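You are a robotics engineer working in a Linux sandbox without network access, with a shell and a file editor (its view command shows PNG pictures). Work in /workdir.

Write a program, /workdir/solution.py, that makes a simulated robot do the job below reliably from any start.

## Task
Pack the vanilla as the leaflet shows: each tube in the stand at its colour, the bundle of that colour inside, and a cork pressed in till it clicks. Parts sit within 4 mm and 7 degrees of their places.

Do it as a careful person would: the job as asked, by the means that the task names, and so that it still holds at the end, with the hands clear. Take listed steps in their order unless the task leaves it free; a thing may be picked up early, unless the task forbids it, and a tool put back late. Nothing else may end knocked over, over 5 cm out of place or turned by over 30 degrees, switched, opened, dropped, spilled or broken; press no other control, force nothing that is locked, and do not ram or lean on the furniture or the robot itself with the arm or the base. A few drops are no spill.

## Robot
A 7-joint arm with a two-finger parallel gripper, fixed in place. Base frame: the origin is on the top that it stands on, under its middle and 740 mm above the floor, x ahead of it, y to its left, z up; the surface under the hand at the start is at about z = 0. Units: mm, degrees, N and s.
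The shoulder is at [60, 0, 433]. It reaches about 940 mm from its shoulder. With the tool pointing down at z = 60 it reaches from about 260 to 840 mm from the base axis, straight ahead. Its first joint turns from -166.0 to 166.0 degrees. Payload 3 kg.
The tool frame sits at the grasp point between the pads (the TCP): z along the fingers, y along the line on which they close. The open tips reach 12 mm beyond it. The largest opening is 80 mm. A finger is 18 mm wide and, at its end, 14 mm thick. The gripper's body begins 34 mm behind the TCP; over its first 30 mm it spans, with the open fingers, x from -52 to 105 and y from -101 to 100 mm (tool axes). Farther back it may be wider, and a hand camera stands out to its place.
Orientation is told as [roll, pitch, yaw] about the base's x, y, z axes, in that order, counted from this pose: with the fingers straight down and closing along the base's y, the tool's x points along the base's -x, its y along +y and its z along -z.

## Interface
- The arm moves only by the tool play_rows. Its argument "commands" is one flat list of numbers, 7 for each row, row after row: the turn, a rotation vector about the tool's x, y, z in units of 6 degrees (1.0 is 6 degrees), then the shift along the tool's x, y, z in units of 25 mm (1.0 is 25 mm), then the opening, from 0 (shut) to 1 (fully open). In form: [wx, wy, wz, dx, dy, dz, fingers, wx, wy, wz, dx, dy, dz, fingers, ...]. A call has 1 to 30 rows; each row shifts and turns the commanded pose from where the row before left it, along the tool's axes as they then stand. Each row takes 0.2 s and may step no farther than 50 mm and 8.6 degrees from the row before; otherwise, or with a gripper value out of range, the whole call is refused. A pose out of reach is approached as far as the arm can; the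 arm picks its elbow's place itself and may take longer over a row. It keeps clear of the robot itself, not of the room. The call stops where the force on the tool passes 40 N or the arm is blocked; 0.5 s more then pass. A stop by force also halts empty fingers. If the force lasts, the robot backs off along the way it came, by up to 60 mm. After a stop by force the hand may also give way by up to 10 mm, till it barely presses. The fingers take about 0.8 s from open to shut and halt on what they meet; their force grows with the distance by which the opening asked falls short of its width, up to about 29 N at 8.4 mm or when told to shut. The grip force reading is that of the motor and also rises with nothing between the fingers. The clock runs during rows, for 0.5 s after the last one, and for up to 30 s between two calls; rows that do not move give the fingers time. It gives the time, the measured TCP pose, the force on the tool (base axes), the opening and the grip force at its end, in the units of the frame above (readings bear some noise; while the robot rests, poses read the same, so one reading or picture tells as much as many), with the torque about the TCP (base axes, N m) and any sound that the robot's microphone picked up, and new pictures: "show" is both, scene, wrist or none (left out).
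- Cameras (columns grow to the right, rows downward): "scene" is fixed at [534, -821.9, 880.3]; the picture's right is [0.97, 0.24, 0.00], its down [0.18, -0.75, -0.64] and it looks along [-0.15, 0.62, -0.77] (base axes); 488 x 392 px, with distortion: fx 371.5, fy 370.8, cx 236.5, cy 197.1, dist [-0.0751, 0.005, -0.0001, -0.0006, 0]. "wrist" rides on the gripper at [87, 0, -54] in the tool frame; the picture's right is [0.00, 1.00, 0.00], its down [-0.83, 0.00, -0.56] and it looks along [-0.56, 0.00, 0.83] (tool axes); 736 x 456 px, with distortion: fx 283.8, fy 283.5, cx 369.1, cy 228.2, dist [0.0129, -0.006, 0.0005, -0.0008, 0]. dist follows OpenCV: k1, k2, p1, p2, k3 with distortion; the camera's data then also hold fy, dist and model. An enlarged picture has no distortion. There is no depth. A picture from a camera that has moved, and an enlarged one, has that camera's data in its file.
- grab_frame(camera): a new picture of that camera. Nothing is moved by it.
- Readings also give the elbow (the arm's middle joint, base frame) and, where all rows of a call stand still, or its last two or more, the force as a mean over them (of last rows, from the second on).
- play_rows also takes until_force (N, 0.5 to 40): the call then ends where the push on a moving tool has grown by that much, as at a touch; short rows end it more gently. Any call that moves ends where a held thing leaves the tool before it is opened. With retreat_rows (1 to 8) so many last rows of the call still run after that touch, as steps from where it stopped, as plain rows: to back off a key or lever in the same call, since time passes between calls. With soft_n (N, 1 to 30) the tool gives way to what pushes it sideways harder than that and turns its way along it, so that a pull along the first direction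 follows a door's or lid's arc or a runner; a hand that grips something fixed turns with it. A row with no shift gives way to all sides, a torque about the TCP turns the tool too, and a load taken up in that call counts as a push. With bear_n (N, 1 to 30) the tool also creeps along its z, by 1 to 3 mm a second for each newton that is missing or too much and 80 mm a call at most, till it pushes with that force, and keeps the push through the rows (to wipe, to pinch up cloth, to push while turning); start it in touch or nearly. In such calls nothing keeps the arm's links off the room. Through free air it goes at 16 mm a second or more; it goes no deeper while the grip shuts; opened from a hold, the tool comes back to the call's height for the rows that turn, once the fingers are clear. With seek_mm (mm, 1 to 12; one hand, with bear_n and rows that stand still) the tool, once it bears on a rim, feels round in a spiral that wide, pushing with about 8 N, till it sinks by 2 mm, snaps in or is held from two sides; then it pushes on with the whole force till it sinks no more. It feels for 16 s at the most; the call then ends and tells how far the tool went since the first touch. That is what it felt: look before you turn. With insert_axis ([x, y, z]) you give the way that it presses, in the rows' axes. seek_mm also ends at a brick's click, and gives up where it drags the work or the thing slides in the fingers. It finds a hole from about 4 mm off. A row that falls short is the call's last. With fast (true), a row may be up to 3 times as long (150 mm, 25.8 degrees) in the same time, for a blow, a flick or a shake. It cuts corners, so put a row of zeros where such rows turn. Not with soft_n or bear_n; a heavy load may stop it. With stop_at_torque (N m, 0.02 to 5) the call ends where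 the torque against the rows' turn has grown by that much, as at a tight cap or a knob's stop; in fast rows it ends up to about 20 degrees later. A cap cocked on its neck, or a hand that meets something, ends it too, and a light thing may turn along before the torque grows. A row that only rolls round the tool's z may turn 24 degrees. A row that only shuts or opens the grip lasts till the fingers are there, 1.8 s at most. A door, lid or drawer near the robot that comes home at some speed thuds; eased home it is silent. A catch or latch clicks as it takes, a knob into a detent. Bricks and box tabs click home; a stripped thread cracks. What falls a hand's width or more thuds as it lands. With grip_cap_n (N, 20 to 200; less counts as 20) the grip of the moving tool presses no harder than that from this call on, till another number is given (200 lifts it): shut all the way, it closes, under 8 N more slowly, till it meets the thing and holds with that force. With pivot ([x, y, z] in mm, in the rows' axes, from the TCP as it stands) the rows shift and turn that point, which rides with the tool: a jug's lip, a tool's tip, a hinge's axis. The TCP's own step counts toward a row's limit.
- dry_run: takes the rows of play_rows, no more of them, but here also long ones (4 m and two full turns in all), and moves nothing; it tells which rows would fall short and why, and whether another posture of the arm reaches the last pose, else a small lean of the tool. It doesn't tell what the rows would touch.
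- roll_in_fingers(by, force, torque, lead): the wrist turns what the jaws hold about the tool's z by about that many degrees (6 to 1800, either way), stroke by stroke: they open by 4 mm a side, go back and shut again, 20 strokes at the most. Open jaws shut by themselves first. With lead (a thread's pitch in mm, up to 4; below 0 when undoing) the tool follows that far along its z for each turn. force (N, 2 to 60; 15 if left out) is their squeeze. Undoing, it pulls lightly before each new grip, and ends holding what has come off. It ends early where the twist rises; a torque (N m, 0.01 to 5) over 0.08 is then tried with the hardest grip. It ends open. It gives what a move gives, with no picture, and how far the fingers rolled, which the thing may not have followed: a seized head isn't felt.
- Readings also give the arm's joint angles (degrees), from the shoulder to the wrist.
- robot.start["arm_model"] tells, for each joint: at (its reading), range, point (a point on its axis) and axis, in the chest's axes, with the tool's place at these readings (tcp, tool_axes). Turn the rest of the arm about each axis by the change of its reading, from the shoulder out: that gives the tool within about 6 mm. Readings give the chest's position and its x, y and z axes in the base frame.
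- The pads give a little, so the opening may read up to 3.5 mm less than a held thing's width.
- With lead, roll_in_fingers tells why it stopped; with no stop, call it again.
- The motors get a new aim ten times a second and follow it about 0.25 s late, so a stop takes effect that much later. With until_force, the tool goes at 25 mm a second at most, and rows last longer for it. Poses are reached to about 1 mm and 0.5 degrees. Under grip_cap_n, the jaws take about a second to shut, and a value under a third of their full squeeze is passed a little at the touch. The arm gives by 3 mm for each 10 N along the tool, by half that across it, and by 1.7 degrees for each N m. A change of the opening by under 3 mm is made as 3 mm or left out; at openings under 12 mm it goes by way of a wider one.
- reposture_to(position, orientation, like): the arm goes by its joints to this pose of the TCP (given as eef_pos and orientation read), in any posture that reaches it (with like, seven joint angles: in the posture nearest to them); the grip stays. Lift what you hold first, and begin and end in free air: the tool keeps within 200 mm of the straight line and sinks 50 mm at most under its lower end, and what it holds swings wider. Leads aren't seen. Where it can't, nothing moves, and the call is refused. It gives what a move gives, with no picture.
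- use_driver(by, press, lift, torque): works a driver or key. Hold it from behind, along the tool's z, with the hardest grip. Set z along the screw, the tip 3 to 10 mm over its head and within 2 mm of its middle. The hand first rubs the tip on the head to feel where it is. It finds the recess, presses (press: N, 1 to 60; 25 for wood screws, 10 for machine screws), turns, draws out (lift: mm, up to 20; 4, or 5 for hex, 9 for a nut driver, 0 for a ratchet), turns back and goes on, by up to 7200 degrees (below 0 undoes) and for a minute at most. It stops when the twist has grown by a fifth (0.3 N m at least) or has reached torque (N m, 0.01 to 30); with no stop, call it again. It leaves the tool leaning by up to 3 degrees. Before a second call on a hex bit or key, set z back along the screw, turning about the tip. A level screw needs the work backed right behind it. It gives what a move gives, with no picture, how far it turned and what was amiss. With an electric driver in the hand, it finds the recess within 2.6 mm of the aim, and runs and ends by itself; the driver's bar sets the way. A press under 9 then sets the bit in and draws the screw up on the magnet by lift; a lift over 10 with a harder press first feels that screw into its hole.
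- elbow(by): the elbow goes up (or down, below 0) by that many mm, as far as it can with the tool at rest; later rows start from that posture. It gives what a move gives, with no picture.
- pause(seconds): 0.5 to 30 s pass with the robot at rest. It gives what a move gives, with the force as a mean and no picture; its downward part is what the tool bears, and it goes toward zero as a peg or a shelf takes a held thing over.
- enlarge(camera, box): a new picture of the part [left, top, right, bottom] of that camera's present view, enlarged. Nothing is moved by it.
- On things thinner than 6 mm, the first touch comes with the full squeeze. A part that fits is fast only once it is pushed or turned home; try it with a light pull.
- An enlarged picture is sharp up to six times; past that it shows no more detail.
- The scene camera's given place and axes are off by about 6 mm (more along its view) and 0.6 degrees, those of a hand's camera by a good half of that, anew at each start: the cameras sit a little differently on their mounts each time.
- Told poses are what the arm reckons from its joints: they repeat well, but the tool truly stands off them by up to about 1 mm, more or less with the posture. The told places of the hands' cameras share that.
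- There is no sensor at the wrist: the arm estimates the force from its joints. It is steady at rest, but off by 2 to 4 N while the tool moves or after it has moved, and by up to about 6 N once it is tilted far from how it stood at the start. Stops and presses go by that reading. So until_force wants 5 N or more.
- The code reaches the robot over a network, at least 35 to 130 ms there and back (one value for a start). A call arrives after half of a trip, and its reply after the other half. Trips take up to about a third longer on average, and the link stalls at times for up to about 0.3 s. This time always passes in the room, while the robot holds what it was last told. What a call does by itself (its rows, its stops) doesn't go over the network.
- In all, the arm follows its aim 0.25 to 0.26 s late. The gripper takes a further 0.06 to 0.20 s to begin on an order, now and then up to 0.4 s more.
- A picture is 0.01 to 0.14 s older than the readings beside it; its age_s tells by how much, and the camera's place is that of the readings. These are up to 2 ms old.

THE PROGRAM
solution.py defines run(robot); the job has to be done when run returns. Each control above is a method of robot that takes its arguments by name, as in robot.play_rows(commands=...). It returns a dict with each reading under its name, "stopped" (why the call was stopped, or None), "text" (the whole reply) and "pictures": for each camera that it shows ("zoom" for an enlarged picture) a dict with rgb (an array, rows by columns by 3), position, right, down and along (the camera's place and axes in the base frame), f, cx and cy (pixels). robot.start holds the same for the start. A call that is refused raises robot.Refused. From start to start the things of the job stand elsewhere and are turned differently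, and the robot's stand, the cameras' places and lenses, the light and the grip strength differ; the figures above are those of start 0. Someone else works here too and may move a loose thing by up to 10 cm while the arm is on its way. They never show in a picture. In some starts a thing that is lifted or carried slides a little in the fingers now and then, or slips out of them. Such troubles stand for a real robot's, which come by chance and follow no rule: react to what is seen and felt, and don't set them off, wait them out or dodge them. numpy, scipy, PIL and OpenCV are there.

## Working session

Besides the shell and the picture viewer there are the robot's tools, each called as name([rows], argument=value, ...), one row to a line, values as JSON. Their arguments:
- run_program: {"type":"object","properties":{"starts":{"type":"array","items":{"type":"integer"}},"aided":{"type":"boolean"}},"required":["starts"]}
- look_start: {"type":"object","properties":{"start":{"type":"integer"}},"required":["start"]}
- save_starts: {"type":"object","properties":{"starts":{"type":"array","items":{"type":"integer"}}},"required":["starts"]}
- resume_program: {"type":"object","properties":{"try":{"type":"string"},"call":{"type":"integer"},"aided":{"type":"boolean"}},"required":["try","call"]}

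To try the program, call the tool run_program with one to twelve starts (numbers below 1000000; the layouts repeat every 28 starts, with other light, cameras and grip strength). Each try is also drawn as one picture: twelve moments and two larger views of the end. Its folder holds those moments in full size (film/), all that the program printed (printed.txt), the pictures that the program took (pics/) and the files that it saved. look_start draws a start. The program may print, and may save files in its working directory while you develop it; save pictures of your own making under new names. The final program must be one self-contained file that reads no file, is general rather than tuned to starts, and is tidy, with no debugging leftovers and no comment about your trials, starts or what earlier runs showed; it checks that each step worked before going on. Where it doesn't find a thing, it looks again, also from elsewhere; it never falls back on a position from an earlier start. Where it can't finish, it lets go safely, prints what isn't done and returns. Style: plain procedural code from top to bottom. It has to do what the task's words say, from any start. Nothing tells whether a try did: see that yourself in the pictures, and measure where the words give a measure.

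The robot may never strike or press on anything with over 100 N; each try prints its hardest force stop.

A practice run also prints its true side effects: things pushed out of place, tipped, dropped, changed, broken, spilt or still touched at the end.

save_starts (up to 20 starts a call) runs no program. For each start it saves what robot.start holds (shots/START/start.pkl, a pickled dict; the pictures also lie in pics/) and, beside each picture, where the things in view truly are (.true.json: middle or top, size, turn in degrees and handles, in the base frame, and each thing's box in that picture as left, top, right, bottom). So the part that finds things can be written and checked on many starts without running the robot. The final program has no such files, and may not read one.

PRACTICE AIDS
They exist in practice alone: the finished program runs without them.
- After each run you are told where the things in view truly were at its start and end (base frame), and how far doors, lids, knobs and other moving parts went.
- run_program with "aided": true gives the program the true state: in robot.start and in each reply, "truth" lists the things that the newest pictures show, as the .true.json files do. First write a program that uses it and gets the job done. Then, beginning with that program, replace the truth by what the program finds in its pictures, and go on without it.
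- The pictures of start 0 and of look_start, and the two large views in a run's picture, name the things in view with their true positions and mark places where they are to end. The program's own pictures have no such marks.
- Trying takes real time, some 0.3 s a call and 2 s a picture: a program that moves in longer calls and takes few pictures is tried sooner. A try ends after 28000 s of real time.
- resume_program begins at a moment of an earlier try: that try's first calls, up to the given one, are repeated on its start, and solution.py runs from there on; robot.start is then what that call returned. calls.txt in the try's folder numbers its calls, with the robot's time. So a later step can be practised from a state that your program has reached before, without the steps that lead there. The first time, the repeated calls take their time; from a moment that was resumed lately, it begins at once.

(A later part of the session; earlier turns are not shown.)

```bash
cd /workdir; ls; wc -l src/*.py; cat src/10_geom.py src/20_arm.py
```

```text
base.py
cstat.py
kin.py
lib.py
mont.py
ov.py
pics
rect.py
runs
shots
solution.py
src
start0
stitch.py
t.py
tplan.py
tsurvey.py
v
   83 src/10_geom.py
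  192 src/20_arm.py
  277 src/30_sight.py
   99 src/40_move.py
  228 src/50_look.py
  240 src/60_job.py
 1119 total
import itertools
from types import SimpleNamespace

import cv2
import numpy as np
from scipy import ndimage, optimize
from scipy.spatial.transform import Rotation

UP = np.array([0.0, 0.0, 1.0])
DOWN_AXES = np.diag([-1.0, 1.0, -1.0])


def turn(axis, angle):
    """Rotation matrices about axis 0, 1 or 2, by angles in radians."""
    angle = np.asarray(angle, float)
    i, j = (axis + 1) % 3, (axis + 2) % 3
    m = np.zeros(angle.shape + (3, 3))
    m[..., axis, axis] = 1
    m[..., i, i] = m[..., j, j] = np.cos(angle)
    m[..., j, i] = np.sin(angle)
    m[..., i, j] = -m[..., j, i]
    return m


def frame(origin=(0, 0, 0), axes=np.eye(3)):
    """Poses as 4 x 4 matrices."""
    origin, axes = np.asarray(origin, float), np.asarray(axes, float)
    pose = np.zeros(np.broadcast_shapes(origin.shape[:-1], axes.shape[:-2]) + (4, 4))
    pose[..., :3, :3], pose[..., :3, 3], pose[..., 3, 3] = axes, origin, 1
    return pose


def along(origin, axis):
    """A pose whose z lies along the axis and whose y is level."""
    axis = np.asarray(axis, float)
    lean = np.arctan2(np.hypot(axis[..., 0], axis[..., 1]), axis[..., 2])
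    return frame(origin, turn(2, np.arctan2(axis[..., 1], axis[..., 0])) @ turn(1, lean))


def aligned(pose, goal):
    """The pose brought to the goal's origin and, by the least turn, to its z axis."""
    least = Rotation.align_vectors([goal[:3, 2]], [pose[:3, 2]])[0].as_matrix()
    return frame(goal[:3, 3], least @ pose[:3, :3])


def apply(pose, points):
    return np.asarray(points, float) @ np.swapaxes(pose[..., :3, :3], -1, -2) + pose[..., None, :3, 3]


def shifted(pose, by):
    pose = np.array(pose)
    pose[..., :3, 3] += by
    return pose


def rotation_vector(axes):
    return Rotation.from_matrix(axes.reshape(-1, 3, 3)).as_rotvec().reshape(axes.shape[:-1])


def norm(vectors):
    return np.linalg.norm(vectors, axis=-1)


def apart(a, b):
    """How far two poses differ: their distance, with each degree of turn counted as a millimetre."""
    return norm(a[:3, 3] - b[:3, 3]) + np.degrees(norm(rotation_vector(a[:3, :3].T @ b[:3, :3])))


def skin(low, high, pitch):
    """Points over the faces of a box."""
    ticks = [np.linspace(a, b, int(np.ceil((b - a) / pitch)) + 1) for a, b in zip(low, high)]
    points = np.array(list(itertools.product(*ticks)))
    return points[(np.isclose(points, low) | np.isclose(points, high)).any(1)]


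def rings(heights, radius, count=48):
    """Points on circles about the z axis."""
    angles = np.linspace(0, 2 * np.pi, count, endpoint=False)
    return np.array([[radius * np.cos(a), radius * np.sin(a), z] for z in heights for a in angles])


def balls(points, radius):
    return np.column_stack([points, np.full(len(points), float(radius))])
SHOULDER = np.array([60.0, 0.0, 433.0])
UPPER_ARM, FOREARM, WRIST = np.array([[82.5, 0, 316], [-82.5, 0, 384], [-88, 0, 207]])
LIMITS = np.radians([[-164, 164], [-99, 99], [-164, 164], [22, 174], [-164, 164], [-33, 140], [-209, 119]])
ELBOW_BALLS = np.array([[0, -55, 0, 70], [0, 55, 0, 70], [-55, 0, 50, 80]])
FOREARM_BALLS = np.array([[0, 0, -290, 66], [0, 0, -245, 66], [0, 30, -200, 62], [0, 65, -160, 52], [0, 80, -110, 50],
                          [0, 85, -55, 54], [0, 80, 0, 64], [0, 35, 0, 66], [0, -5, 0, 62]])
WRIST_BALLS = np.array([[-45, 0, 0, 64], [-88, 0, -45, 60], [-88, 0, 0, 60], [-88, 0, 35, 56], [-88, 0, 65, 54]])
HAND_BALLS = np.vstack([
    balls(skin([-19, -101, -62], [19, 101, -35], 14), 3), balls(skin([-26, -101, -96], [26, 101, -76], 21), 6),
    balls(skin([-50, -15, -90], [-50, 15, -47], 15), 5), balls(skin([-28, -85, -145], [28, -45, -115], 21), 7),
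    balls(rings([-112], 38, 16), 9), balls(skin([0, 50, -110], [0, 98, -110], 16), 14),
    balls(np.linspace([35, 0, -95], [80, 0, -70], 5), 11), [[87, -7, -60, 23], [87, 7, -60, 23]]])
FINGER_BALLS = np.vstack([balls(skin([-9, 0, -8], [9, 14, 12], 10), 0), balls(skin([-10, 8, -20], [10, 21, -20], 10), 0),
                          balls(skin([-10, 8, -30], [10, 26, -30], 10), 0)])
CLEAR = 40.0


def chain(q):
    """The links' axes, the elbow, the wrist and the tool's pose at these joint angles."""
    axes = [turn(2, q[..., 0])]
    for k in range(1, 7):
        axes.append(axes[-1] @ turn(2 - k % 2, q[..., k]))
    elbow = SHOULDER + axes[2] @ UPPER_ARM
    wrist = elbow + axes[3] @ FOREARM
    return axes, elbow, wrist, frame(wrist + axes[5] @ WRIST, axes[6])


def tool_at(q):
    return chain(q)[3]


def postures(tools):
    """Joint angles for each tool pose over a sweep of the last joint; NaN where there are none."""
    last = np.arange(LIMITS[6, 0] + 0.1, LIMITS[6, 1] - 0.1, 0.06)
    sixth = tools[:, None, :3, :3] @ turn(2, -last)
    reach = tools[:, None, :3, 3] - sixth @ WRIST - SHOULDER
    a, b = norm(UPPER_ARM), norm(FOREARM)
    straight = np.arctan2(UPPER_ARM[0], UPPER_ARM[2]) - np.arctan2(FOREARM[0], FOREARM[2])
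    seen6 = np.einsum("...ji,...j->...i", sixth, reach)
    with np.errstate(invalid="ignore"):
        q4 = straight + np.arccos((norm(reach) ** 2 - a * a - b * b) / (2 * a * b))
        seen4 = FOREARM + turn(1, -q4) @ UPPER_ARM
        twist = np.arcsin(-seen6[..., 1] / seen4[..., 0])
    found = []
    for q5 in (twist, np.pi - twist):
        q6 = np.arctan2(np.cos(q5) * seen4[..., 0], seen4[..., 2]) - np.arctan2(seen6[..., 0], seen6[..., 2])
        third = sixth @ turn(1, -q6) @ turn(2, -q5) @ turn(1, -q4)
        for s in (1, -1):
            q1 = np.arctan2(s * third[..., 1, 2], s * third[..., 0, 2])
            q2 = s * np.arccos(np.clip(third[..., 2, 2], -1, 1))
            q3 = np.arctan2(s * third[..., 2, 1], -s * third[..., 2, 0])
            found.append(np.stack(np.broadcast_arrays(q1, q2, q3, q4, q5, q6, last), -1))
    middle = LIMITS.mean(1)
    return (np.concatenate(found, 1) - middle + np.pi) % (2 * np.pi) - np.pi + middle


def follow(q, goal):
    """The joint angles after a short straight move to the goal, by the least joint motion, as the arm does it."""
    for _ in range(4):
        axes, elbow, wrist, tool = chain(q)
        tip = tool[..., :3, 3]
        spins = [axes[k][..., 2 - k % 2] for k in range(7)]
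        hubs = [SHOULDER, SHOULDER, SHOULDER, elbow, wrist, wrist, tip]
        rates = np.stack([np.concatenate([np.cross(s, tip - h) / 1000, s], -1) for s, h in zip(spins, hubs)], -1)
        across = np.swapaxes(rates, -1, -2)
        twist = rotation_vector(goal[..., :3, :3] @ np.swapaxes(tool[..., :3, :3], -1, -2))
        error = np.concatenate([(goal[..., :3, 3] - tip) / 1000, twist], -1)
        step = across @ np.linalg.solve(rates @ across + 1e-5 * np.eye(6), error[..., None])
        q = q + np.clip(step[..., 0], -0.25, 0.25)
    return q


def strain(q):
    """How awkward a posture is; endless beyond the joints' limits."""
    room = np.minimum(q - LIMITS[:, 0], LIMITS[:, 1] - q)
    cost = (np.maximum(0, 1 - room / 0.35) ** 2).sum(-1) * 2 + 0.25 * q[..., 2] ** 2 + 0.2 * q[..., 4] ** 2
    return np.where((room > 0.04).all(-1), cost, np.inf)


def solid(pose, half, radius=0.0):
    """An obstacle: a box, rounded about its z by the radius."""
    return np.linalg.inv(pose), np.array(half, float), radius, pose[:3, 3], np.abs(pose[:3, :3]) @ np.add(half, [radius, radius, 0])


def clearance(points, radii, solids):
    """For each set of balls, the least distance to the solids, up to CLEAR."""
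    flat = points.reshape(-1, 3)
    radii = np.broadcast_to(radii, points.shape[:-1]).reshape(-1)
    least = np.full(len(flat), CLEAR)
    x, y, z, reach = *np.array(flat.T), radii + CLEAR
    for inverse, half, radius, centre, extent in solids:
        near = np.flatnonzero(z - reach < centre[2] + extent[2])
        near = near[np.abs(x[near] - centre[0]) < extent[0] + reach[near]]
        near = near[np.abs(y[near] - centre[1]) < extent[1] + reach[near]]
        out = np.abs(apply(inverse, flat[near])) - half
        side = norm(np.maximum(out[:, :2], 0)) + np.minimum(out[:, :2].max(1), 0) - radius
        gap = np.where((side > 0) & (out[:, 2] > 0), np.hypot(side, out[:, 2]), np.maximum(side, out[:, 2]))
        least[near] = np.minimum(least[near], gap - radii[near])
    return least.reshape(points.shape[:-1]).min(-1, initial=CLEAR)


def hand_shape(opening, load=np.zeros((0, 4))):
    finger = FINGER_BALLS + [0, opening / 2, 0, 0]
    return np.vstack([HAND_BALLS, finger, finger * [1, -1, 1, 1], load])


def hand_clearance(tools, shape, solids):
    return clearance(apply(tools, shape[:, :3]), shape[:, 3], solids)


def arm_clearance(q, solids):
    axes, elbow, wrist, _ = chain(q)
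    parts = (ELBOW_BALLS, elbow, 3), (FOREARM_BALLS, wrist, 4), (WRIST_BALLS, wrist, 5)
    points = np.concatenate([apply(frame(origin, axes[k]), part[:, :3]) for part, origin, k in parts], -2)
    return clearance(points, np.concatenate([part[:, 3] for part, _, _ in parts]), solids)


def whole_clearance(q, shape, solids):
    return np.minimum(hand_clearance(tool_at(q), shape, solids), arm_clearance(q, solids))


def cramp(room):
    """The cost of having only this much room; endless where things touch."""
    return np.where(room > 1, 3 * np.maximum(0, 1 - room / 20) ** 2 + 0.3 * (1 - room / CLEAR), np.inf)


def rate_poses(tools, shape, solids, near, legs=()):
    """For each tool pose: a cost, and the best posture at the far end of the first leg.

    The legs are straight moves from the poses that have to be possible too."""
    costs, entries = np.full(len(tools), np.inf), np.zeros((len(tools), 7))
    legs = [np.broadcast_to(leg, (len(tools), 3)) for leg in legs]
    room = hand_clearance(tools, shape, solids)
    for leg, share in itertools.product(legs, (0.25, 0.5, 0.75, 1)):
        free = room > 1
        room[free] = np.minimum(room[free], hand_clearance(shifted(tools[free], share * leg[free]), shape, solids))
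    free = np.flatnonzero(room > 1)
    q = postures(tools[free])
    cost = np.nan_to_num(strain(q) + 0.15 * norm(q - near), nan=np.inf, posinf=np.inf)
    valid = np.isfinite(cost)
    cost[valid] += cramp(arm_clearance(q[valid], solids))
    best = np.argsort(cost, 1)[:, :12:3]
    row, column = np.nonzero(np.isfinite(np.take_along_axis(cost, best, 1)))
    if not len(row):
        return costs, entries
    index, chosen = free[row], q[row, best[row, column]]
    worst, q = strain(chosen) + cramp(arm_clearance(chosen, solids)), chosen
    for leg in legs[::-1]:
        q = chosen
        for share in (1 / 3, 2 / 3, 1):
            goal = shifted(tools[index], share * leg[index])
            q = follow(q, goal)
            missed = norm(tool_at(q)[:, :3, 3] - goal[:, :3, 3]) > 1
            worst = np.maximum(worst, np.where(missed, np.inf, strain(q) + cramp(arm_clearance(q, solids))))
    total = worst + cramp(room[index]) + 0.15 * norm(q - near)
    order = np.argsort(-total)
    costs[index[order]], entries[index[order]] = total[order], q[order]
    return costs, entries


def joint_path(start, goal, shape, solids, chance):
    """Postures that lead from start to goal in straight joint moves clear of the solids, or None."""
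    ends = np.array([start, goal])
    end_room, end_tips = whole_clearance(ends, shape, solids), tool_at(ends)[:, :3, 3]

    def passable(a, b, wanted):
        q = np.linspace(a, b, int(np.abs(b - a).max() / 0.025) + 2)
        tools = tool_at(q)
        way = norm(tools[:, None, :3, 3] - end_tips) + 100 * np.abs(q[:, None] - ends).max(-1)
        needed = np.minimum(wanted, (end_room - 1.5 + 0.12 * way).min(1))
        return all((whole_clearance(q[part], shape, solids) >= needed[part]).all() for part in (np.s_[::5], np.s_[:]))

    def raised(q, height):
        for _ in range(int(height / 40)):
            higher = follow(q, shifted(tool_at(q), 40 * UP))
            q = higher if np.isfinite(strain(higher)) else q
        return q

    for wanted in (30, 15, 6):
        if passable(start, goal, wanted):
            return [goal]
        leaves = [[]] + [[q] for q in (raised(start, h) for h in (80, 160, 280)) if passable(start, q, wanted)]
        enters = [[]] + [[q] for q in (raised(goal, h) for h in (80, 160, 280)) if passable(q, goal, wanted)]
        ways = [[start] + a + b + [goal] for a in leaves for b in enters if a or b]
        for _ in range(60):
            via = start + chance.uniform(0.2, 0.8) * (goal - start) + chance.normal([0, -0.3, 0, -0.2, 0, 0, 0], 0.35)
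            if np.isfinite(strain(via)):
                ways.append([start] + leaves[chance.integers(len(leaves))] + [via] + enters[chance.integers(len(enters))] + [goal])
        for way in sorted(ways, key=lambda way: norm(np.diff(way, axis=0)).sum() + 0.3 * len(way)):
            if all(passable(a, b, wanted) for a, b in zip(way, way[1:])):
                return way[1:]
    return None
```

```bash
cd /workdir; cat src/30_sight.py
```

```text
COLOURS = ("red", "yellow", "green", "blue")
WOOD = np.array([0.19, -0.34, 4.4])
PALETTE = {  # log(red / green), log(blue / green) and log brightness of each kind of surface
    "red": [(1.05, -0.05, 4.0), (0.85, -0.05, 2.7), (0.65, -0.04, 4.1)],
    "yellow": [(0.16, -1.25, 4.3), (0.16, -1.0, 3.3), (0.14, -0.85, 3.9)],
    "green": [(-0.55, -0.5, 3.9), (-0.45, -0.45, 2.9), (-0.28, -0.3, 3.9)],
    "blue": [(-0.45, 0.55, 4.0), (-0.35, 0.5, 2.9), (-0.28, 0.32, 4.1)],
    "lid": [(0.23, -0.12, 3.7), (0.3, -0.23, 3.55), (0.13, -0.04, 3.95), (0.33, -0.23, 3.95)],
    "bark": [(0.4, -0.5, 3.1), (0.31, -0.42, 2.75), (0.3, -0.2, 3.0)],
    "black": [(0.0, 0.0, 2.1)],
    "pale": [(0.0, -0.03, 5.3), (0.0, -0.03, 4.7), (0.03, -0.14, 4.5)],
    "orange": [(0.5, -1.2, 4.4), (0.45, -0.9, 4.6)],
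    "wood": [(0.19, -0.34, 4.7), (0.19, -0.35, 4.25), (0.19, -0.36, 3.75), (0.3, -0.5, 4.2)],
    "grey": [(-0.02, 0.04, 3.9), (-0.02, 0.04, 3.2), (-0.26, -0.04, 4.2), (-0.26, -0.04, 3.5)]}
MIXES = {"brown": ("lid", "bark"), "glass": COLOURS + ("lid", "pale", "grey")}
TINTS = list(PALETTE) + list(MIXES)
HOLES = dict(zip(COLOURS, (-99.0, -33.0, 33.0, 99.0)))
STAND_TOP, HOLE_FLOOR, TUBE_LENGTH, BUNDLE_LENGTH, TIE, CORK_HEIGHT = 34.0, 8.0, 150.0, 126.0, 33.5, 27.0
LEAFLET_LEAN = turn(0, np.radians(63))
LYING = turn(1, np.pi / 2)
RESTS = {  # the ways in which a thing can rest, before it is shifted and turned on the table
    "tube": [frame(), frame([0, 0, 15], LYING)],
    "bundle": [frame([0, 0, 22], LYING), frame([0, 0, 9], LYING), frame([0, 0, STAND_TOP + 9], LYING)],
    "cork": [frame(), frame([0, 0, CORK_HEIGHT], turn(1, np.pi)), frame([0, 0, 11], turn(1, np.radians(70)))]}


def patch(tint, corners, count=4):
    """A flat face as (tint, points along its outline, the outline's steps), counter-clockwise from the front."""
    corners = np.array(corners, float)
    steps = (np.roll(corners, -1, 0) - corners) / count
    points = corners[:, None] + (np.arange(count)[:, None] + 0.5) * steps[:, None]
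    return tint, points.reshape(-1, 3), np.repeat(steps, count, 0)


def drum(tint, low, high, radius, eye, ends=True):
    """The outline of a cylinder about z as seen from the eye; without ends, that of a band round it."""
    bearing, height = np.arctan2(eye[:, 1:2], eye[:, :1]), eye[:, 2:]
    half = np.arccos(np.minimum(1, radius / (norm(eye[:, :2])[:, None] + 1e-6)))
    under = np.where(ends & (height < low), 2 * half - 2 * np.pi, 2 * half)
    over = np.where(ends & (height > high), 2 * np.pi - 2 * half, -2 * half)
    points, steps = [], []
    for start, sweep, z, rise, count in ((-half, under, low, 0, 10), (half, 0 * half, low, high - low, 5),
                                         (half, over, high, 0, 10), (-half, 0 * half, high, low - high, 5)):
        share = (np.arange(count) + 0.5) / count
        x, y = radius * np.cos(bearing + start + sweep * share), radius * np.sin(bearing + start + sweep * share)
        points.append(np.stack([x, y, z + rise * share + 0 * x], -1))
        steps.append(np.stack([-y * sweep, x * sweep, rise + 0 * x], -1) / count)
    return tint, np.concatenate(points, 1), np.concatenate(steps, 1)


def faces(thing, eye):
    """A thing's faces in its own axes, each with a weight; the first is the one to look for."""
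    if thing.kind == "stand":
        mark = np.array([[-20, -34, STAND_TOP], [20, -34, STAND_TOP], [20, -23, STAND_TOP], [-20, -23, STAND_TOP]])
        return ([(1, patch(colour, mark + [x, 0, 0])) for colour, x in HOLES.items()]
                + [(0.3, patch("black", rings([STAND_TOP - 1], 15.8, 16) + [x, 0, 0], 1)) for x in HOLES.values()])
    if thing.kind == "leaflet":
        return [(1, patch("pale", np.array([[-210, 0, 0], [210, 0, 0], [210, 297, 0], [-210, 297, 0]]) @ LEAFLET_LEAN.T, 10))]
    if thing.kind == "tube":
        return [(1, drum(thing.colour, 36, 66, 15, eye, False)), (0.35 * (not thing.held), drum("glass", 0, TUBE_LENGTH, 14, eye))]
    if thing.kind == "bundle":
        return ([(1, drum(thing.colour, z - 6, z + 6, 9, eye, False)) for z in (-TIE, TIE)]
                + [(0.3, drum("brown", 6 - TIE, TIE - 6, 8, eye, False))])
    if thing.kind == "cork":
        height = eye[:, 2:]
        return [(0.6, drum("brown", 13, 25, 17, eye)), (0.6 * (height > 13 + 0.4 * norm(eye)[:, None]), drum("lid", 24, 25, 17, eye)),
                (0.4 * (height < 13), drum("wood", 1, 13, 12, eye))]
    if thing.kind == "mug":
        return [(1, drum("pale", 0, 95, 39, eye))]
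    return [(1, drum("orange", 25, 45, 33, eye))]


def outline(thing, poses, eye):
    """For each pose: points on the thing's edges, the way out across each, its length as seen, and the tints inside."""
    eye = apply(np.linalg.inv(poses), [eye])[:, 0]
    parts = faces(thing, eye)
    points, steps = (np.concatenate([np.broadcast_to(face[k], (len(poses),) + face[k].shape[-2:]) for _, face in parts], 1)
                     for k in (1, 2))
    weights = np.concatenate([weight * np.ones((len(poses), face[1].shape[-2])) for weight, face in parts], 1)
    tints = np.concatenate([np.full(face[1].shape[-2], TINTS.index(face[0])) for _, face in parts])
    sight = points - eye[:, None]
    out = np.cross(sight / norm(sight)[..., None], steps) @ np.swapaxes(poses[:, :3, :3], -1, -2)
    return apply(poses, points), out / (norm(out)[..., None] + 1e-9), weights * norm(out), tints


def colour_features(rgb):
    logs = np.log(cv2.GaussianBlur(rgb.astype(np.float32), (0, 0), 0.6) + 6)
    return logs @ np.array([[1, 0, 1 / 3], [-1, -1, 1 / 3], [0, 1, 1 / 3]], np.float32)


def colour_cast(pictures):
    """How the camera and the light shift the colours, judged by the wooden table."""
    features = np.vstack([colour_features(picture["rgb"])[::6, ::6].reshape(-1, 3) for picture in pictures])
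    middle = WOOD
    for _ in range(5):
        middle = np.median(features[(np.abs(features - middle) < [0.13, 0.15, 0.6]).all(1)], 0)
    return middle - WOOD


def view_of(picture, cast, mount, tool, opening):
    """A picture as a pinhole view with a map of how much each pixel belongs to each tint; NaN on the fingers."""
    rgb, f, centre = picture["rgb"], picture["f"], np.array([picture["cx"], picture["cy"]])
    if "dist" in picture:
        lens, plain = (np.array([[f, 0, centre[0]], [0, fy, centre[1]], [0, 0, 1]]) for fy in (picture["fy"], f))
        grid = cv2.initUndistortRectifyMap(lens, np.array(picture["dist"], float), None, plain, rgb.shape[1::-1], cv2.CV_32F)
        rgb = cv2.remap(rgb, *grid, cv2.INTER_LINEAR, borderMode=cv2.BORDER_REPLICATE)
    features = colour_features(rgb) - cast.astype(np.float32)
    scale = np.array([0.09, 0.09, 0.3], np.float32)
    maps = np.zeros((len(TINTS),) + rgb.shape[:2], np.float32)
    planes = np.ascontiguousarray(np.moveaxis(features / scale, -1, 0))
    for k, samples in enumerate(PALETTE.values()):
        for sample in samples:
            distance = sum((plane - value) ** 2 for plane, value in zip(planes, np.float32(sample) / scale))
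            maps[k] += 1 / np.square(np.square(1 + distance / 6))
    total = maps.sum(0)
    for mix, tints in MIXES.items():
        maps[TINTS.index(mix)] = sum(maps[TINTS.index(tint)] for tint in tints)
    axes = Rotation.from_matrix(np.column_stack([picture["right"], picture["down"], picture["along"]])).as_matrix()
    view = SimpleNamespace(pose=frame(picture["position"], axes) @ mount, f=f, centre=centre, features=features)
    for side in (1, -1):
        for low, high in (([-11, 0, -10], [12, 17, 15]), ([-12, 8, -34], [13, 30, -4])):
            paint(total, view, apply(tool, (skin(low, high, 99) + [0, opening / 2, 0]) * [1, side, 1]), np.nan)
    view.maps = maps / total
    return view


def pixels(view, points):
    seen = (points - view.pose[:3, 3]) @ view.pose[:3, :3]
    return view.f * seen[..., :2] / np.maximum(seen[..., 2:], 1e-3) + view.centre


def grain(view, points):
    """The size of a pixel at these points."""
    return np.maximum((points - view.pose[:3, 3]) @ view.pose[:3, 2], 1) / view.f


def shares(view, tints, points):
    """How much the picture shows these tints at these points; NaN where they are out of sight."""
    u, v = np.moveaxis(pixels(view, points), -1, 0)
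    return ndimage.map_coordinates(view.maps, [np.broadcast_to(tints, u.shape), v, u], order=1, cval=np.nan)


def paint(image, view, points, value):
    """Fills the part of the image that the hull of these points covers."""
    if (grain(view, points) > 10 / view.f).all():
        cv2.fillConvexPoly(image, cv2.convexHull(np.clip(pixels(view, points), -9000, 9000).astype(np.int32)), value)


def match(thing, poses, view, gap=0.8):
    """For each pose: the mean contrast across the thing's edges, and the length of edge that is in sight."""
    points, out, lengths, tints = outline(thing, poses, view.pose[:3, 3])
    out = out * np.maximum(gap, 1.5 * grain(view, points))[..., None]
    contrast = shares(view, tints, points - out) - shares(view, tints, points + 1.5 * out)
    seen = (lengths * np.isfinite(contrast)).sum(1)
    return np.nansum(lengths * contrast, 1) / (seen + 1e-6), seen


def edge_points(thing, pose, view, reach):
    """Model points, with the planes through the camera in which the picture shows their edges, and weights."""
    points, out, lengths, tints = outline(thing, pose[None], view.pose[:3, 3])
    points, out, lengths = points[0], out[0], lengths[0]
    pitch = np.maximum(0.5 * grain(view, points), reach / 16)[:, None]
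    offsets = np.arange(-22, 23) * pitch
    profile = shares(view, tints[:, None], points[:, None] + offsets[..., None] * out[:, None])
    drop = np.nan_to_num(-ndimage.gaussian_filter1d(profile, 1.6, axis=1, order=1, truncate=3) * 4)
    peak = (drop * np.exp(-0.5 * (offsets / np.maximum(reach, 3 * pitch)) ** 2)).argmax(1)[:, None]
    around = np.maximum(drop, 0) ** 2 * (np.abs(np.arange(45) - peak) <= 3) + 1e-12
    found = points + out * ((around * offsets).sum(1) / around.sum(1))[:, None]
    strength = np.take_along_axis(drop, peak, 1)[:, 0]
    rays = found - view.pose[:3, 3]
    normals = out - rays * ((out * rays).sum(1) / norm(rays) ** 2)[:, None]
    weights = np.sqrt(lengths / 20) * np.clip(3 * strength - 0.4, 0, 1) / (0.25 + 0.3 * grain(view, points))
    return apply(np.linalg.inv(pose), points), normals @ view.pose[:3, :3], weights


def nudge(values):
    """A small change of pose from three shifts and a rotation vector."""
    return frame(values[:3], Rotation.from_rotvec(values[3:]).as_matrix())


def fit(thing, pose, views, base, play, reach=5.0, mount_play=np.zeros(6)):
    """The pose that fits the thing's edges to the views, and the matching change to the camera's mount.

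    The thing may shift and turn in the axes of base by about as much as play allows."""
    play = np.concatenate([play, mount_play])
    free, inner = np.flatnonzero(play), np.linalg.inv(base) @ pose

    def unpack(values):
        change = np.zeros(12)
        change[free] = values * play[free]
        return base @ nudge(change[:6]) @ inner, nudge(change[6:])

    def misfit(values, edges):
        tried, mount = unpack(values)
        misses = [(apply(np.linalg.inv(view.pose @ mount) @ tried, points) * normals).sum(1) * weights
                  for view, (points, normals, weights) in zip(views, edges)]
        misses = np.concatenate(misses)
        return np.concatenate([misses / (1 + (misses / 0.3 / width) ** 2) ** 0.35, values])

    values = np.zeros(len(free))
    for width in (reach, reach, reach / 2, reach / 4, reach / 4):
        pose, mount = unpack(values)
        moved = [SimpleNamespace(**{**vars(view), "pose": view.pose @ mount}) for view in views]
        edges = [edge_points(thing, pose, view, width) for view in moved]
        values = optimize.least_squares(misfit, values, args=(edges,), method="lm", xtol=1e-4, ftol=1e-4, max_nfev=150).x
    return unpack(values)


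def upright(pose):
    return abs(pose[2, 2]) > 0.97


def key_point(thing):
    return faces(thing, np.array([[0.0, 0.0, 500.0]]))[0][1][1].reshape(-1, 3).mean(0) * (
        1 if thing.kind in ("stand", "leaflet") else UP)


def settle(thing, pose, view, loose=False):
    """Fits a resting thing to the view, as (evidence, contrast, pose); a loose fit lets it also lean or lie higher."""
    base = frame(apply(pose, [key_point(thing)])[0], turn(2, np.arctan2(pose[1, 2], pose[0, 2])))
    turns = thing.kind in ("stand", "leaflet") or not upright(pose)
    size = 10 if thing.kind == "leaflet" else 1
    play = [20, 20, 10 * loose, 0, 0.15 * loose, 0.3 * turns]
    pose = fit(thing, pose, [view], base, play, 3 + 2 * size)[0]
    contrast, seen = (value[0] for value in match(thing, pose[None], view, 0.8 * size))
    return (contrast - 0.3) * seen, contrast, pose


def sightings(thing, view, hidden, possible):
    """Poses at which the view shows such a thing, as (evidence, contrast, pose), from the blobs of its tint."""
    size = {"leaflet": 10.0, "mug": 2.0, "orange": 2.0}.get(thing.kind, 1.0)
    key, eye = key_point(thing), view.pose[:3, 3]
    tint = TINTS.index(faces(thing, np.ones((1, 3)))[0][1][0])
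    mask = cv2.morphologyEx(np.uint8(view.maps[tint] > (0.3 if thing.kind == "tube" else 0.55)), cv2.MORPH_CLOSE, np.ones((3, 3)))
    for other in hidden:
        points, out, _, tints = outline(other, other.pose[None], eye)
        if tint in tints and other.kind != "leaflet":
            paint(mask, view, (points + 3 * out)[0, tints == tint], 0)
    _, _, stats, middles = cv2.connectedComponentsWithStats(mask)
    grid = np.array([[x, y, 0] for x in range(-2, 3) for y in range(-2, 3)]) * 4.0 * size
    found = []
    for area, middle in zip(stats[1:, cv2.CC_STAT_AREA], middles[1:]):
        ray = view.pose[:3, :3] @ [*(middle - view.centre) / view.f, 1]
        for unusual, rest in enumerate(RESTS.get(thing.kind, [frame()])):
            spot = eye + ray * (apply(rest, [key])[0, 2] - eye[2]) / min(ray[2], -1e-3)
            if not 30 * size ** 2 < area * grain(view, spot) ** 2 < 2200 * size ** 2 or not possible(spot):
                continue
            round_one = upright(rest) and thing.kind not in ("stand", "leaflet")
            poses = frame(axes=turn(2, np.linspace(0, 2 * np.pi, 1 if round_one else 90, endpoint=False))) @ rest
            poses = shifted(poses, spot - apply(poses, [key])[:, 0])
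            if len(poses) > 1 and thing.kind != "leaflet":
                contrast, seen = match(thing, poses, view, 3.5)
                poses = poses[np.argsort(-(contrast - 0.1) * seen)[:12]]
            for spread, keep in ((1, 8), (0.35, 1)):
                poses = shifted(np.repeat(poses, len(grid), 0), np.tile(spread * grid, (len(poses), 1)))
                contrast, seen = match(thing, poses, view, (1 + 2.5 * spread) * size)
                poses = poses[np.argsort(-(contrast - 0.1) * seen)[:keep]]
            if contrast.max() < 0.3:
                continue
            evidence, contrast, pose = settle(thing, poses[0], view)
            found.append((evidence * (0.85 if unusual else 1), contrast, pose))
            if not upright(rest) and thing.kind != "cork" and contrast > 0.3 and grain(view, spot) < 1.2:
                evidence, contrast, pose = settle(thing, pose, view, loose=True)
                found.append((evidence * 0.75, contrast, pose))
    return sorted(found, key=lambda sighting: -sighting[0])


def stitched(tiles):
    """One picture from four enlarged quarters of the same view."""
    f = tiles[0]["f"]
    corner = np.array([tiles[0]["cx"], tiles[0]["cy"]])
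    maps = [np.array([[f / t["f"], 0, corner[0] - t["cx"] * f / t["f"]], [0, f / t["f"], corner[1] - t["cy"] * f / t["f"]]]) for t in tiles]
    size = (maps[3] @ [*tiles[3]["rgb"].shape[1::-1], 1]).astype(int) - 3
    rgb = np.zeros((size[1], size[0], 3), np.uint8)
    for tile, matrix in zip(tiles, maps):
        cv2.warpAffine(tile["rgb"], matrix, size, rgb, cv2.INTER_LINEAR, cv2.BORDER_TRANSPARENT)
    return {**tiles[3], "rgb": rgb, "f": f, "cx": corner[0], "cy": corner[1]}
```

```bash
cd /workdir; cat src/40_move.py src/50_look.py
```

```text
BODIES = {  # each round thing's extent along its axis, and its radius
    "tube": (0, TUBE_LENGTH, 15), "bundle": (-BUNDLE_LENGTH / 2, BUNDLE_LENGTH / 2, 9.5), "cork": (0, CORK_HEIGHT, 17),
    "mug": (0, 97, 78), "orange": (0, 72, 40)}
FIXTURES = [  # the table, the robot's plate with its foot and post, and the robot's trunk
    solid(frame([0, 0, -50]), [3000, 3000, 50]), solid(frame([-30, 45, 85]), [180, 165, 15]),
    solid(frame([0, 0, 35]), [0, 0, 35], 100), solid(frame([-160, 170, 700]), [0, 0, 600], 32),
    solid(frame([20, 0, 130]), [40, 25, 30], 72), solid(frame([60, 0, 215]), [0, 0, 115], 66),
    solid(frame([60, 0, 415]), [0, 0, 85], 105)]


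def obstacles(job, but=None):
    """All that is known to stand about, as solids."""
    sheet = job.leaflet.pose
    solids = FIXTURES + [
        solid(sheet @ frame(axes=LEAFLET_LEAN) @ frame([0, 149, -26]), [213, 151, 30]),
        solid(sheet @ frame([0, 165, 133]), [213, 32, 133]), solid(sheet @ frame([0, 300, 600]), [2000, 100, 800]),
        solid(shifted(job.stand.pose, STAND_TOP / 2 * UP), [135, 38, STAND_TOP / 2])]
    for thing in job.things:
        if thing.bed is not None:
            solids += [solid(thing.bed @ frame([0, 0, 3]), [60, 30, 4])]
            solids += [solid(thing.bed @ frame([x, 0, 7]), [7, 34, 7]) for x in (-TIE, TIE)]
        if thing.pose is not None and not thing.held and thing is not but:
            low, high, radius = BODIES[thing.kind]
            solids.append(solid(thing.pose @ frame([0, 0, (low + high) / 2]), [0, 0, (high - low) / 2], radius))
    return solids


def load_shape(job):
    """Balls, in the tool's axes, that fill what the hand holds."""
    for thing in job.things:
        if thing.held:
            low, high, radius = BODIES[thing.kind]
            line = np.linspace(low + 0.7 * radius, high - 0.7 * radius, 12)[:, None] * UP
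            return balls(apply(np.linalg.inv(thing.grip), line), radius + 1)
    return np.zeros((0, 4))


def note(job, reply):
    """Takes over the readings of a reply and tells whether the move ran to its end."""
    axes = Rotation.from_euler("xyz", reply["orientation"], degrees=True).as_matrix() @ DOWN_AXES
    job.tool, job.q = frame(reply["eef_pos"], axes), np.radians(reply["joint angles"])
    job.width, job.push = reply["gripper_width"], reply["contact_force"][2]
    job.heard += str(reply.get("heard", ""))
    for thing in job.things:
        if thing.held:
            thing.pose = job.tool @ np.linalg.inv(thing.grip)
            if job.opening == 0 and job.width < 6:
                lose(thing)
                raise RuntimeError(f"the {thing.name} slipped out of the fingers")
    return not reply.get("stopped")


def lose(thing):
    """Forgets where a thing is, but not where to begin looking for it."""
    thing.last, thing.pose, thing.held, thing.placed = thing.pose[:3, 3], None, False, False


def play(job, rows, **options):
    rows = np.column_stack([rows, np.full(len(rows), job.opening / 80)])
    return all(note(job, job.robot.play_rows(commands=rows[first:first + 30].ravel().tolist(), **options))
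               for first in range(0, len(rows), 30))


def set_fingers(job, opening):
    job.opening = opening
    play(job, np.zeros((1, 6)))


def glide(job, goal, step=15.0, **options):
    """Moves the tool straight to the goal, by at most the step in each row; tells whether it got there."""
    twist, way = rotation_vector(job.tool[:3, :3].T @ goal[:3, :3]), goal[:3, 3] - job.tool[:3, 3]
    count = int(max(norm(way) / step, np.degrees(norm(twist)) / 4)) + 1
    axes = job.tool[:3, :3] @ Rotation.from_rotvec(np.outer(np.arange(count) / count, twist)).as_matrix()
    rows = np.column_stack([np.tile(np.degrees(twist) / 6, (count, 1)), way @ axes / 25]) / count
    return play(job, np.vstack([rows, np.zeros(6)]), **options)


def swing(job, goal):
    """Moves the arm by its joints to a posture, in stretches short enough to be gone straight."""
    for q in np.linspace(job.q, goal, int(np.abs(goal - job.q).max() / 0.9) + 2)[1:]:
        tool = tool_at(q)
        orientation = Rotation.from_matrix(tool[:3, :3] @ DOWN_AXES).as_euler("xyz", degrees=True)
        try:
            reply = job.robot.reposture_to(position=tool[:3, 3].tolist(), orientation=orientation.tolist(),
                                           like=np.degrees(q).tolist())
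        except job.robot.Refused as refusal:
            raise RuntimeError(f"a move was refused: {refusal}") from refusal
        if not note(job, reply):
            raise RuntimeError(f"a move was stopped: {reply['stopped']}")


def travel(job, goal):
    """Takes the arm to a posture, round all that stands about."""
    way = joint_path(job.q, goal, hand_shape(job.width, load_shape(job)), obstacles(job), job.chance)
    if way is None:
        raise RuntimeError("there is no free way for the arm")
    for posture in way:
        swing(job, posture)
    play(job, np.zeros((1, 6)))
CAMERA = np.array([87.0, 0.0, -54.0])
QUARTERS = ([0, 0, 376, 233], [360, 0, 736, 233], [0, 223, 376, 456], [360, 223, 736, 456])
SURVEY_BEARINGS = (55, 0, -55, -90, -28, 28, 90)
SEATS = {"tube": HOLE_FLOOR, "bundle": HOLE_FLOOR + 6 + BUNDLE_LENGTH / 2, "cork": HOLE_FLOOR + TUBE_LENGTH - 12}
HUES = dict(zip(COLOURS, ([1, 0, 0], [0, -1, 0], [-0.7, -0.7, 0], [-0.6, 0.8, 0])))


def new_thing(kind, colour=None):
    return SimpleNamespace(kind=kind, colour=colour, name=f"{colour} {kind}" if colour else kind, slot=colour, pose=None,
                           last=None, grain=np.inf, bed=None, grip=None, held=False, placed=False)


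def seat(job, thing):
    """The pose in which a thing is to end."""
    return job.stand.pose @ frame([HOLES[thing.slot], 0, SEATS[thing.kind]])


def spot_of(thing, pose):
    return apply(pose, [key_point(thing)])[0]


def on_table(job, point):
    """Whether a thing of the job can be here: over this table, and neither in nor behind the leaflet."""
    x, y, z = apply(np.linalg.inv(job.leaflet.pose), [point])[0]
    return abs(x) < 720 and -650 < y < 230 and not (abs(x) < 212 and y > z / 2 - 8)


def snap(job):
    picture = job.robot.grab_frame(camera="wrist")["pictures"]["wrist"]
    return view_of(picture, job.cast, job.mount, job.tool, job.width)


def track_stand(job, view):
    """Brings the stand's pose up to date and tells whether the view shows it well."""
    stand = job.stand
    evidence, _, pose = settle(stand, stand.pose, view)
    if evidence < 120:
        near = sightings(stand, view, [], lambda spot: norm(spot - spot_of(stand, stand.pose)) < 200)
        evidence, _, pose = near[0] if near else (0, 0, None)
    if evidence < 120:
        return False
    if grain(view, pose[:3, 3]) < 1.4 or apart(pose, stand.pose) > 6:
        stand.pose = pose
    for thing in job.things:
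        if thing.placed:
            thing.pose = seat(job, thing)
    return True


def take_sighting(thing, pose, view):
    """Sets a thing's pose from a sighting, unless a closer look has already shown it on that line of sight."""
    spot = spot_of(thing, pose)
    if thing.pose is not None:
        offset = norm(pixels(view, spot) - pixels(view, spot_of(thing, thing.pose))) * grain(view, spot)
        if offset < 10 and grain(view, spot) > 1.3 * thing.grain:
            return
        if thing.kind == "bundle" and pose[:3, 2] @ thing.pose[:3, 2] < 0:
            pose = pose @ frame(axes=DOWN_AXES)
        pose = aligned(thing.pose, pose)
    thing.pose, thing.grain = pose, grain(view, spot)
    if thing.kind == "bundle":
        bed = frame([*pose[:2, 3], 0], turn(2, np.arctan2(pose[1, 2], pose[0, 2])))
        thing.bed = bed if 17 < pose[2, 3] < 28 and abs(pose[2, 2]) < 0.08 else None


def notice(job, view):
    """Brings the poses of the loose things up to date, and returns those that the view shows."""
    track_stand(job, view)
    hidden = [job.stand] + [thing for thing in job.things if thing.held or thing.placed]
    loose = [thing for thing in job.things if not (thing.held or thing.placed)]
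    seen = []
    for name in sorted({thing.name for thing in loose}):
        alike = [thing for thing in loose if thing.name == name]
        poses = []
        for evidence, contrast, pose in sightings(alike[0], view, hidden, lambda spot: on_table(job, spot)):
            fresh = all(norm(spot_of(alike[0], pose) - spot_of(alike[0], other)) > 28 for other in poses)
            if evidence > 15 and contrast > 0.42 and fresh and len(poses) < len(alike):
                poses.append(pose)
        pairs = sorted((30 if thing.pose is None else norm(spot_of(thing, pose) - spot_of(thing, thing.pose)), k, j)
                       for k, pose in enumerate(poses) for j, thing in enumerate(alike))
        while pairs and pairs[0][0] < 150:
            _, k, j = pairs[0]
            take_sighting(alike[j], poses[k], view)
            seen.append(alike[j])
            pairs = [pair for pair in pairs if pair[1] != k and pair[2] != j]
    return seen


def look(job, points, distance, slant, earlier=(), but=None):
    """A view of the points from about this far and this slant, from another side than the earlier views."""
    points, solids = np.array(points, float), obstacles(job)
    bearings, slants = (grid.ravel() for grid in np.meshgrid(np.radians(np.arange(0, 360, 15)), np.radians([-12, 0, 14])))
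    axes = turn(2, bearings) @ turn(1, -np.radians(slant - 26) - slants) @ DOWN_AXES
    eyes = points.mean(0) - distance * axes @ turn(1, np.radians(-26)) @ UP
    costs, entries = rate_poses(frame(eyes - axes @ CAMERA, axes), hand_shape(job.width, load_shape(job)), solids, job.q)
    lines = points[:, None] + np.linspace(0.06, 0.9, 24)[:, None] * (eyes[:, None, None] - points[:, None])
    costs += 6 * (clearance(lines, 0.0, obstacles(job, but)) < 4).mean(1) + 3 * np.abs(slants) + job.chance.uniform(0, 0.2, len(costs))
    for view in earlier:
        costs += 1.5 * (1 + axes[:, :, 1] @ view.pose[:3, 0]) ** 2
    if not np.isfinite(costs.min()):
        raise RuntimeError("no pose gives that view")
    travel(job, entries[costs.argmin()])
    return snap(job)


def stand_marks(job):
    return apply(job.stand.pose, [[x, -28, STAND_TOP + 2] for x in HOLES.values()])


def survey(job):
    """Looks over the table from high up; finds the stand and the leaflet, and returns the pictures."""
    glide(job, shifted(job.tool, max(1, 450 - job.tool[2, 3]) * UP), 35)
    side, shots = 1 if job.tool[1, 3] > 0 else -1, []
    for bearing in SURVEY_BEARINGS:
        swing(job, np.radians([side * bearing, -25, 0, 117, 0, 104, 0]))
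        play(job, np.zeros((2, 6)))
        tiles = [job.robot.enlarge(camera="wrist", box=box)["pictures"]["zoom"] for box in QUARTERS]
        shots.append((stitched(tiles), job.tool))
        if len(shots) < 3:
            continue
        job.cast = colour_cast([picture for picture, _ in shots])
        views = [view_of(picture, job.cast, job.mount, tool, job.width) for picture, tool in shots]
        for thing, reach in ((job.stand, 1000), (job.leaflet, 650)):
            middle = np.zeros(3) if thing is job.stand else job.stand.pose[:3, 3]
            found = [sighting for view in views for sighting in sightings(thing, view, [], lambda spot: norm(spot - middle) < reach)]
            evidence, _, pose = max(found, key=lambda sighting: sighting[0], default=(0, 0, None))
            if evidence < 180:
                break
            thing.pose = pose
        else:
            return views
    raise RuntimeError("the stand and the leaflet are nowhere to be seen")


def calibrate(job, views):
    """Finds how the wrist camera really sits from three sides of the stand, and takes stock of all the views."""
    sides = []
    for distance in (330, 250, 290, 330, 290, 330):
        view = look(job, apply(job.stand.pose, [[0, -15, STAND_TOP]]), distance, 26, sides)
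        before = job.stand.pose
        if track_stand(job, view):
            sides = sides + [view] if apart(before, job.stand.pose) < 25 else [view]
        if len(sides) == 3:
            break
    else:
        raise RuntimeError("the stand can't be seen from close by")
    stand = job.stand
    stand.pose, job.mount = fit(stand, stand.pose, sides, stand.pose, [20, 20, 0, 0, 0, 0.3], 8, [3, 3, 3, 0.007, 0.007, 0.007])
    for view in views + sides:
        view.pose = view.pose @ job.mount
        notice(job, view)


def search(job, wanted):
    """Looks over the table, part by part and from two sides, until the wanted things are found."""
    spots = apply(job.leaflet.pose, [[x, y, 0] for x in (-450, -150, 150, 450) for y in (-440, -150)] + [[-380, 80, 0], [380, 80, 0]])
    start = job.stand.pose[:3, 3] if wanted[0].last is None else wanted[0].last * [1, 1, 0]
    spots = [start] + sorted(spots, key=lambda spot: norm(spot - start))
    views = [[] for _ in spots]
    for _, k in itertools.product(range(2), range(len(spots))):
        if all(thing.pose is not None for thing in wanted):
            break
        try:
            views[k].append(look(job, [spots[k] + 40 * UP], 400, 32, views[k]))
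            notice(job, views[k][-1])
        except RuntimeError as trouble:
            print(f"While searching: {trouble}.")
    return all(thing.pose is not None for thing in wanted)


def find(job, thing):
    """Gets a close look at a loose thing, wherever it is by now."""
    for _ in range(3):
        views = []
        while thing.pose is not None and len(views) < 2:
            views.append(look(job, [spot_of(thing, thing.pose)], 250 + 100 * len(views), 34, views, thing))
            if any(thing is other for other in notice(job, views[-1])):
                return
        if thing.pose is not None:
            lose(thing)
        if not search(job, [thing]):
            break
    raise LookupError(f"the {thing.name} is nowhere to be seen")


def measure_load(job, thing, view):
    """Finds how the held thing sits between the fingers: it may have slid or turned there."""
    base = frame(job.tool[:3, 3], thing.pose[:3, :3])
    inner = np.linalg.inv(base) @ thing.pose
    slide = 12 if thing.kind == "cork" else 45
    across, lengthwise, tilt = (grid.ravel() for grid in np.meshgrid(
        np.arange(-9, 10, 3), np.arange(-slide, slide + 1, 3), np.radians(np.arange(-45, 46, 2.5))))
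    poses = base @ frame(axes=turn(1, tilt)) @ frame(np.column_stack([across, 0 * tilt, lengthwise])) @ inner
    contrast, seen = match(thing, poses, view, 1.5)
    likely = (contrast - 0.2) * seen * np.exp(-np.abs(across) / 40 - np.abs(lengthwise) / 150 - np.abs(tilt) / 2)
    fits = []
    for pose in [thing.pose] + list(poses[np.argsort(-likely)[:3]]):
        pose = fit(thing, pose, [view], frame(job.tool[:3, 3], pose[:3, :3]), [1.0, 0, 3, 0, 0.1, 0], 3)[0]
        contrast, seen = (value[0] for value in match(thing, pose[None], view, 0.5))
        fits.append(((contrast - 0.2) * seen * (0.85 if fits else 1), pose))
    evidence, pose = max(fits, key=lambda entry: entry[0])
    if evidence > 10:
        thing.pose, thing.grip = pose, np.linalg.inv(pose) @ job.tool
    return evidence > 10


def shows_seated(job, thing, view):
    """Whether the view shows the thing in its place in the stand."""
    pose = seat(job, thing)
    if thing.kind != "bundle":
        _, contrast, fitted = settle(thing, pose, view)
        return contrast > 0.3 and apart(fitted, pose) < 4
    towards = view.pose[:3, 3] - pose[:3, 3]
    front = along(pose[:3, 3], UP) @ frame(axes=turn(2, np.arctan2(towards[1], towards[0])))
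    u, v = pixels(view, apply(front, [[8, y, TIE + z] for z in range(-20, 21, 2) for y in (-4, 0, 4)])).T
    hue = ndimage.map_coordinates(view.features @ HUES[thing.colour], [v, u], order=1, cval=np.nan).reshape(-1, 3).mean(1)
    return hue[6:15].max() - max(hue[:6].min(), hue[15:].min()) > 0.08


def confirm(job, things):
    """Looks at the stand, from more sides if need be, and returns those of the things that don't show in their places."""
    views = []
    while things and len(views) < 3:
        spots = [spot_of(thing, seat(job, thing)) + TIE * UP * (thing.kind == "bundle") for thing in things]
        views.append(look(job, np.vstack([stand_marks(job), spots, spots]), 310, 36, views, things[0]))
        notice(job, views[-1])
        things = [thing for thing in things if not shows_seated(job, thing, views[-1])]
    return things
```

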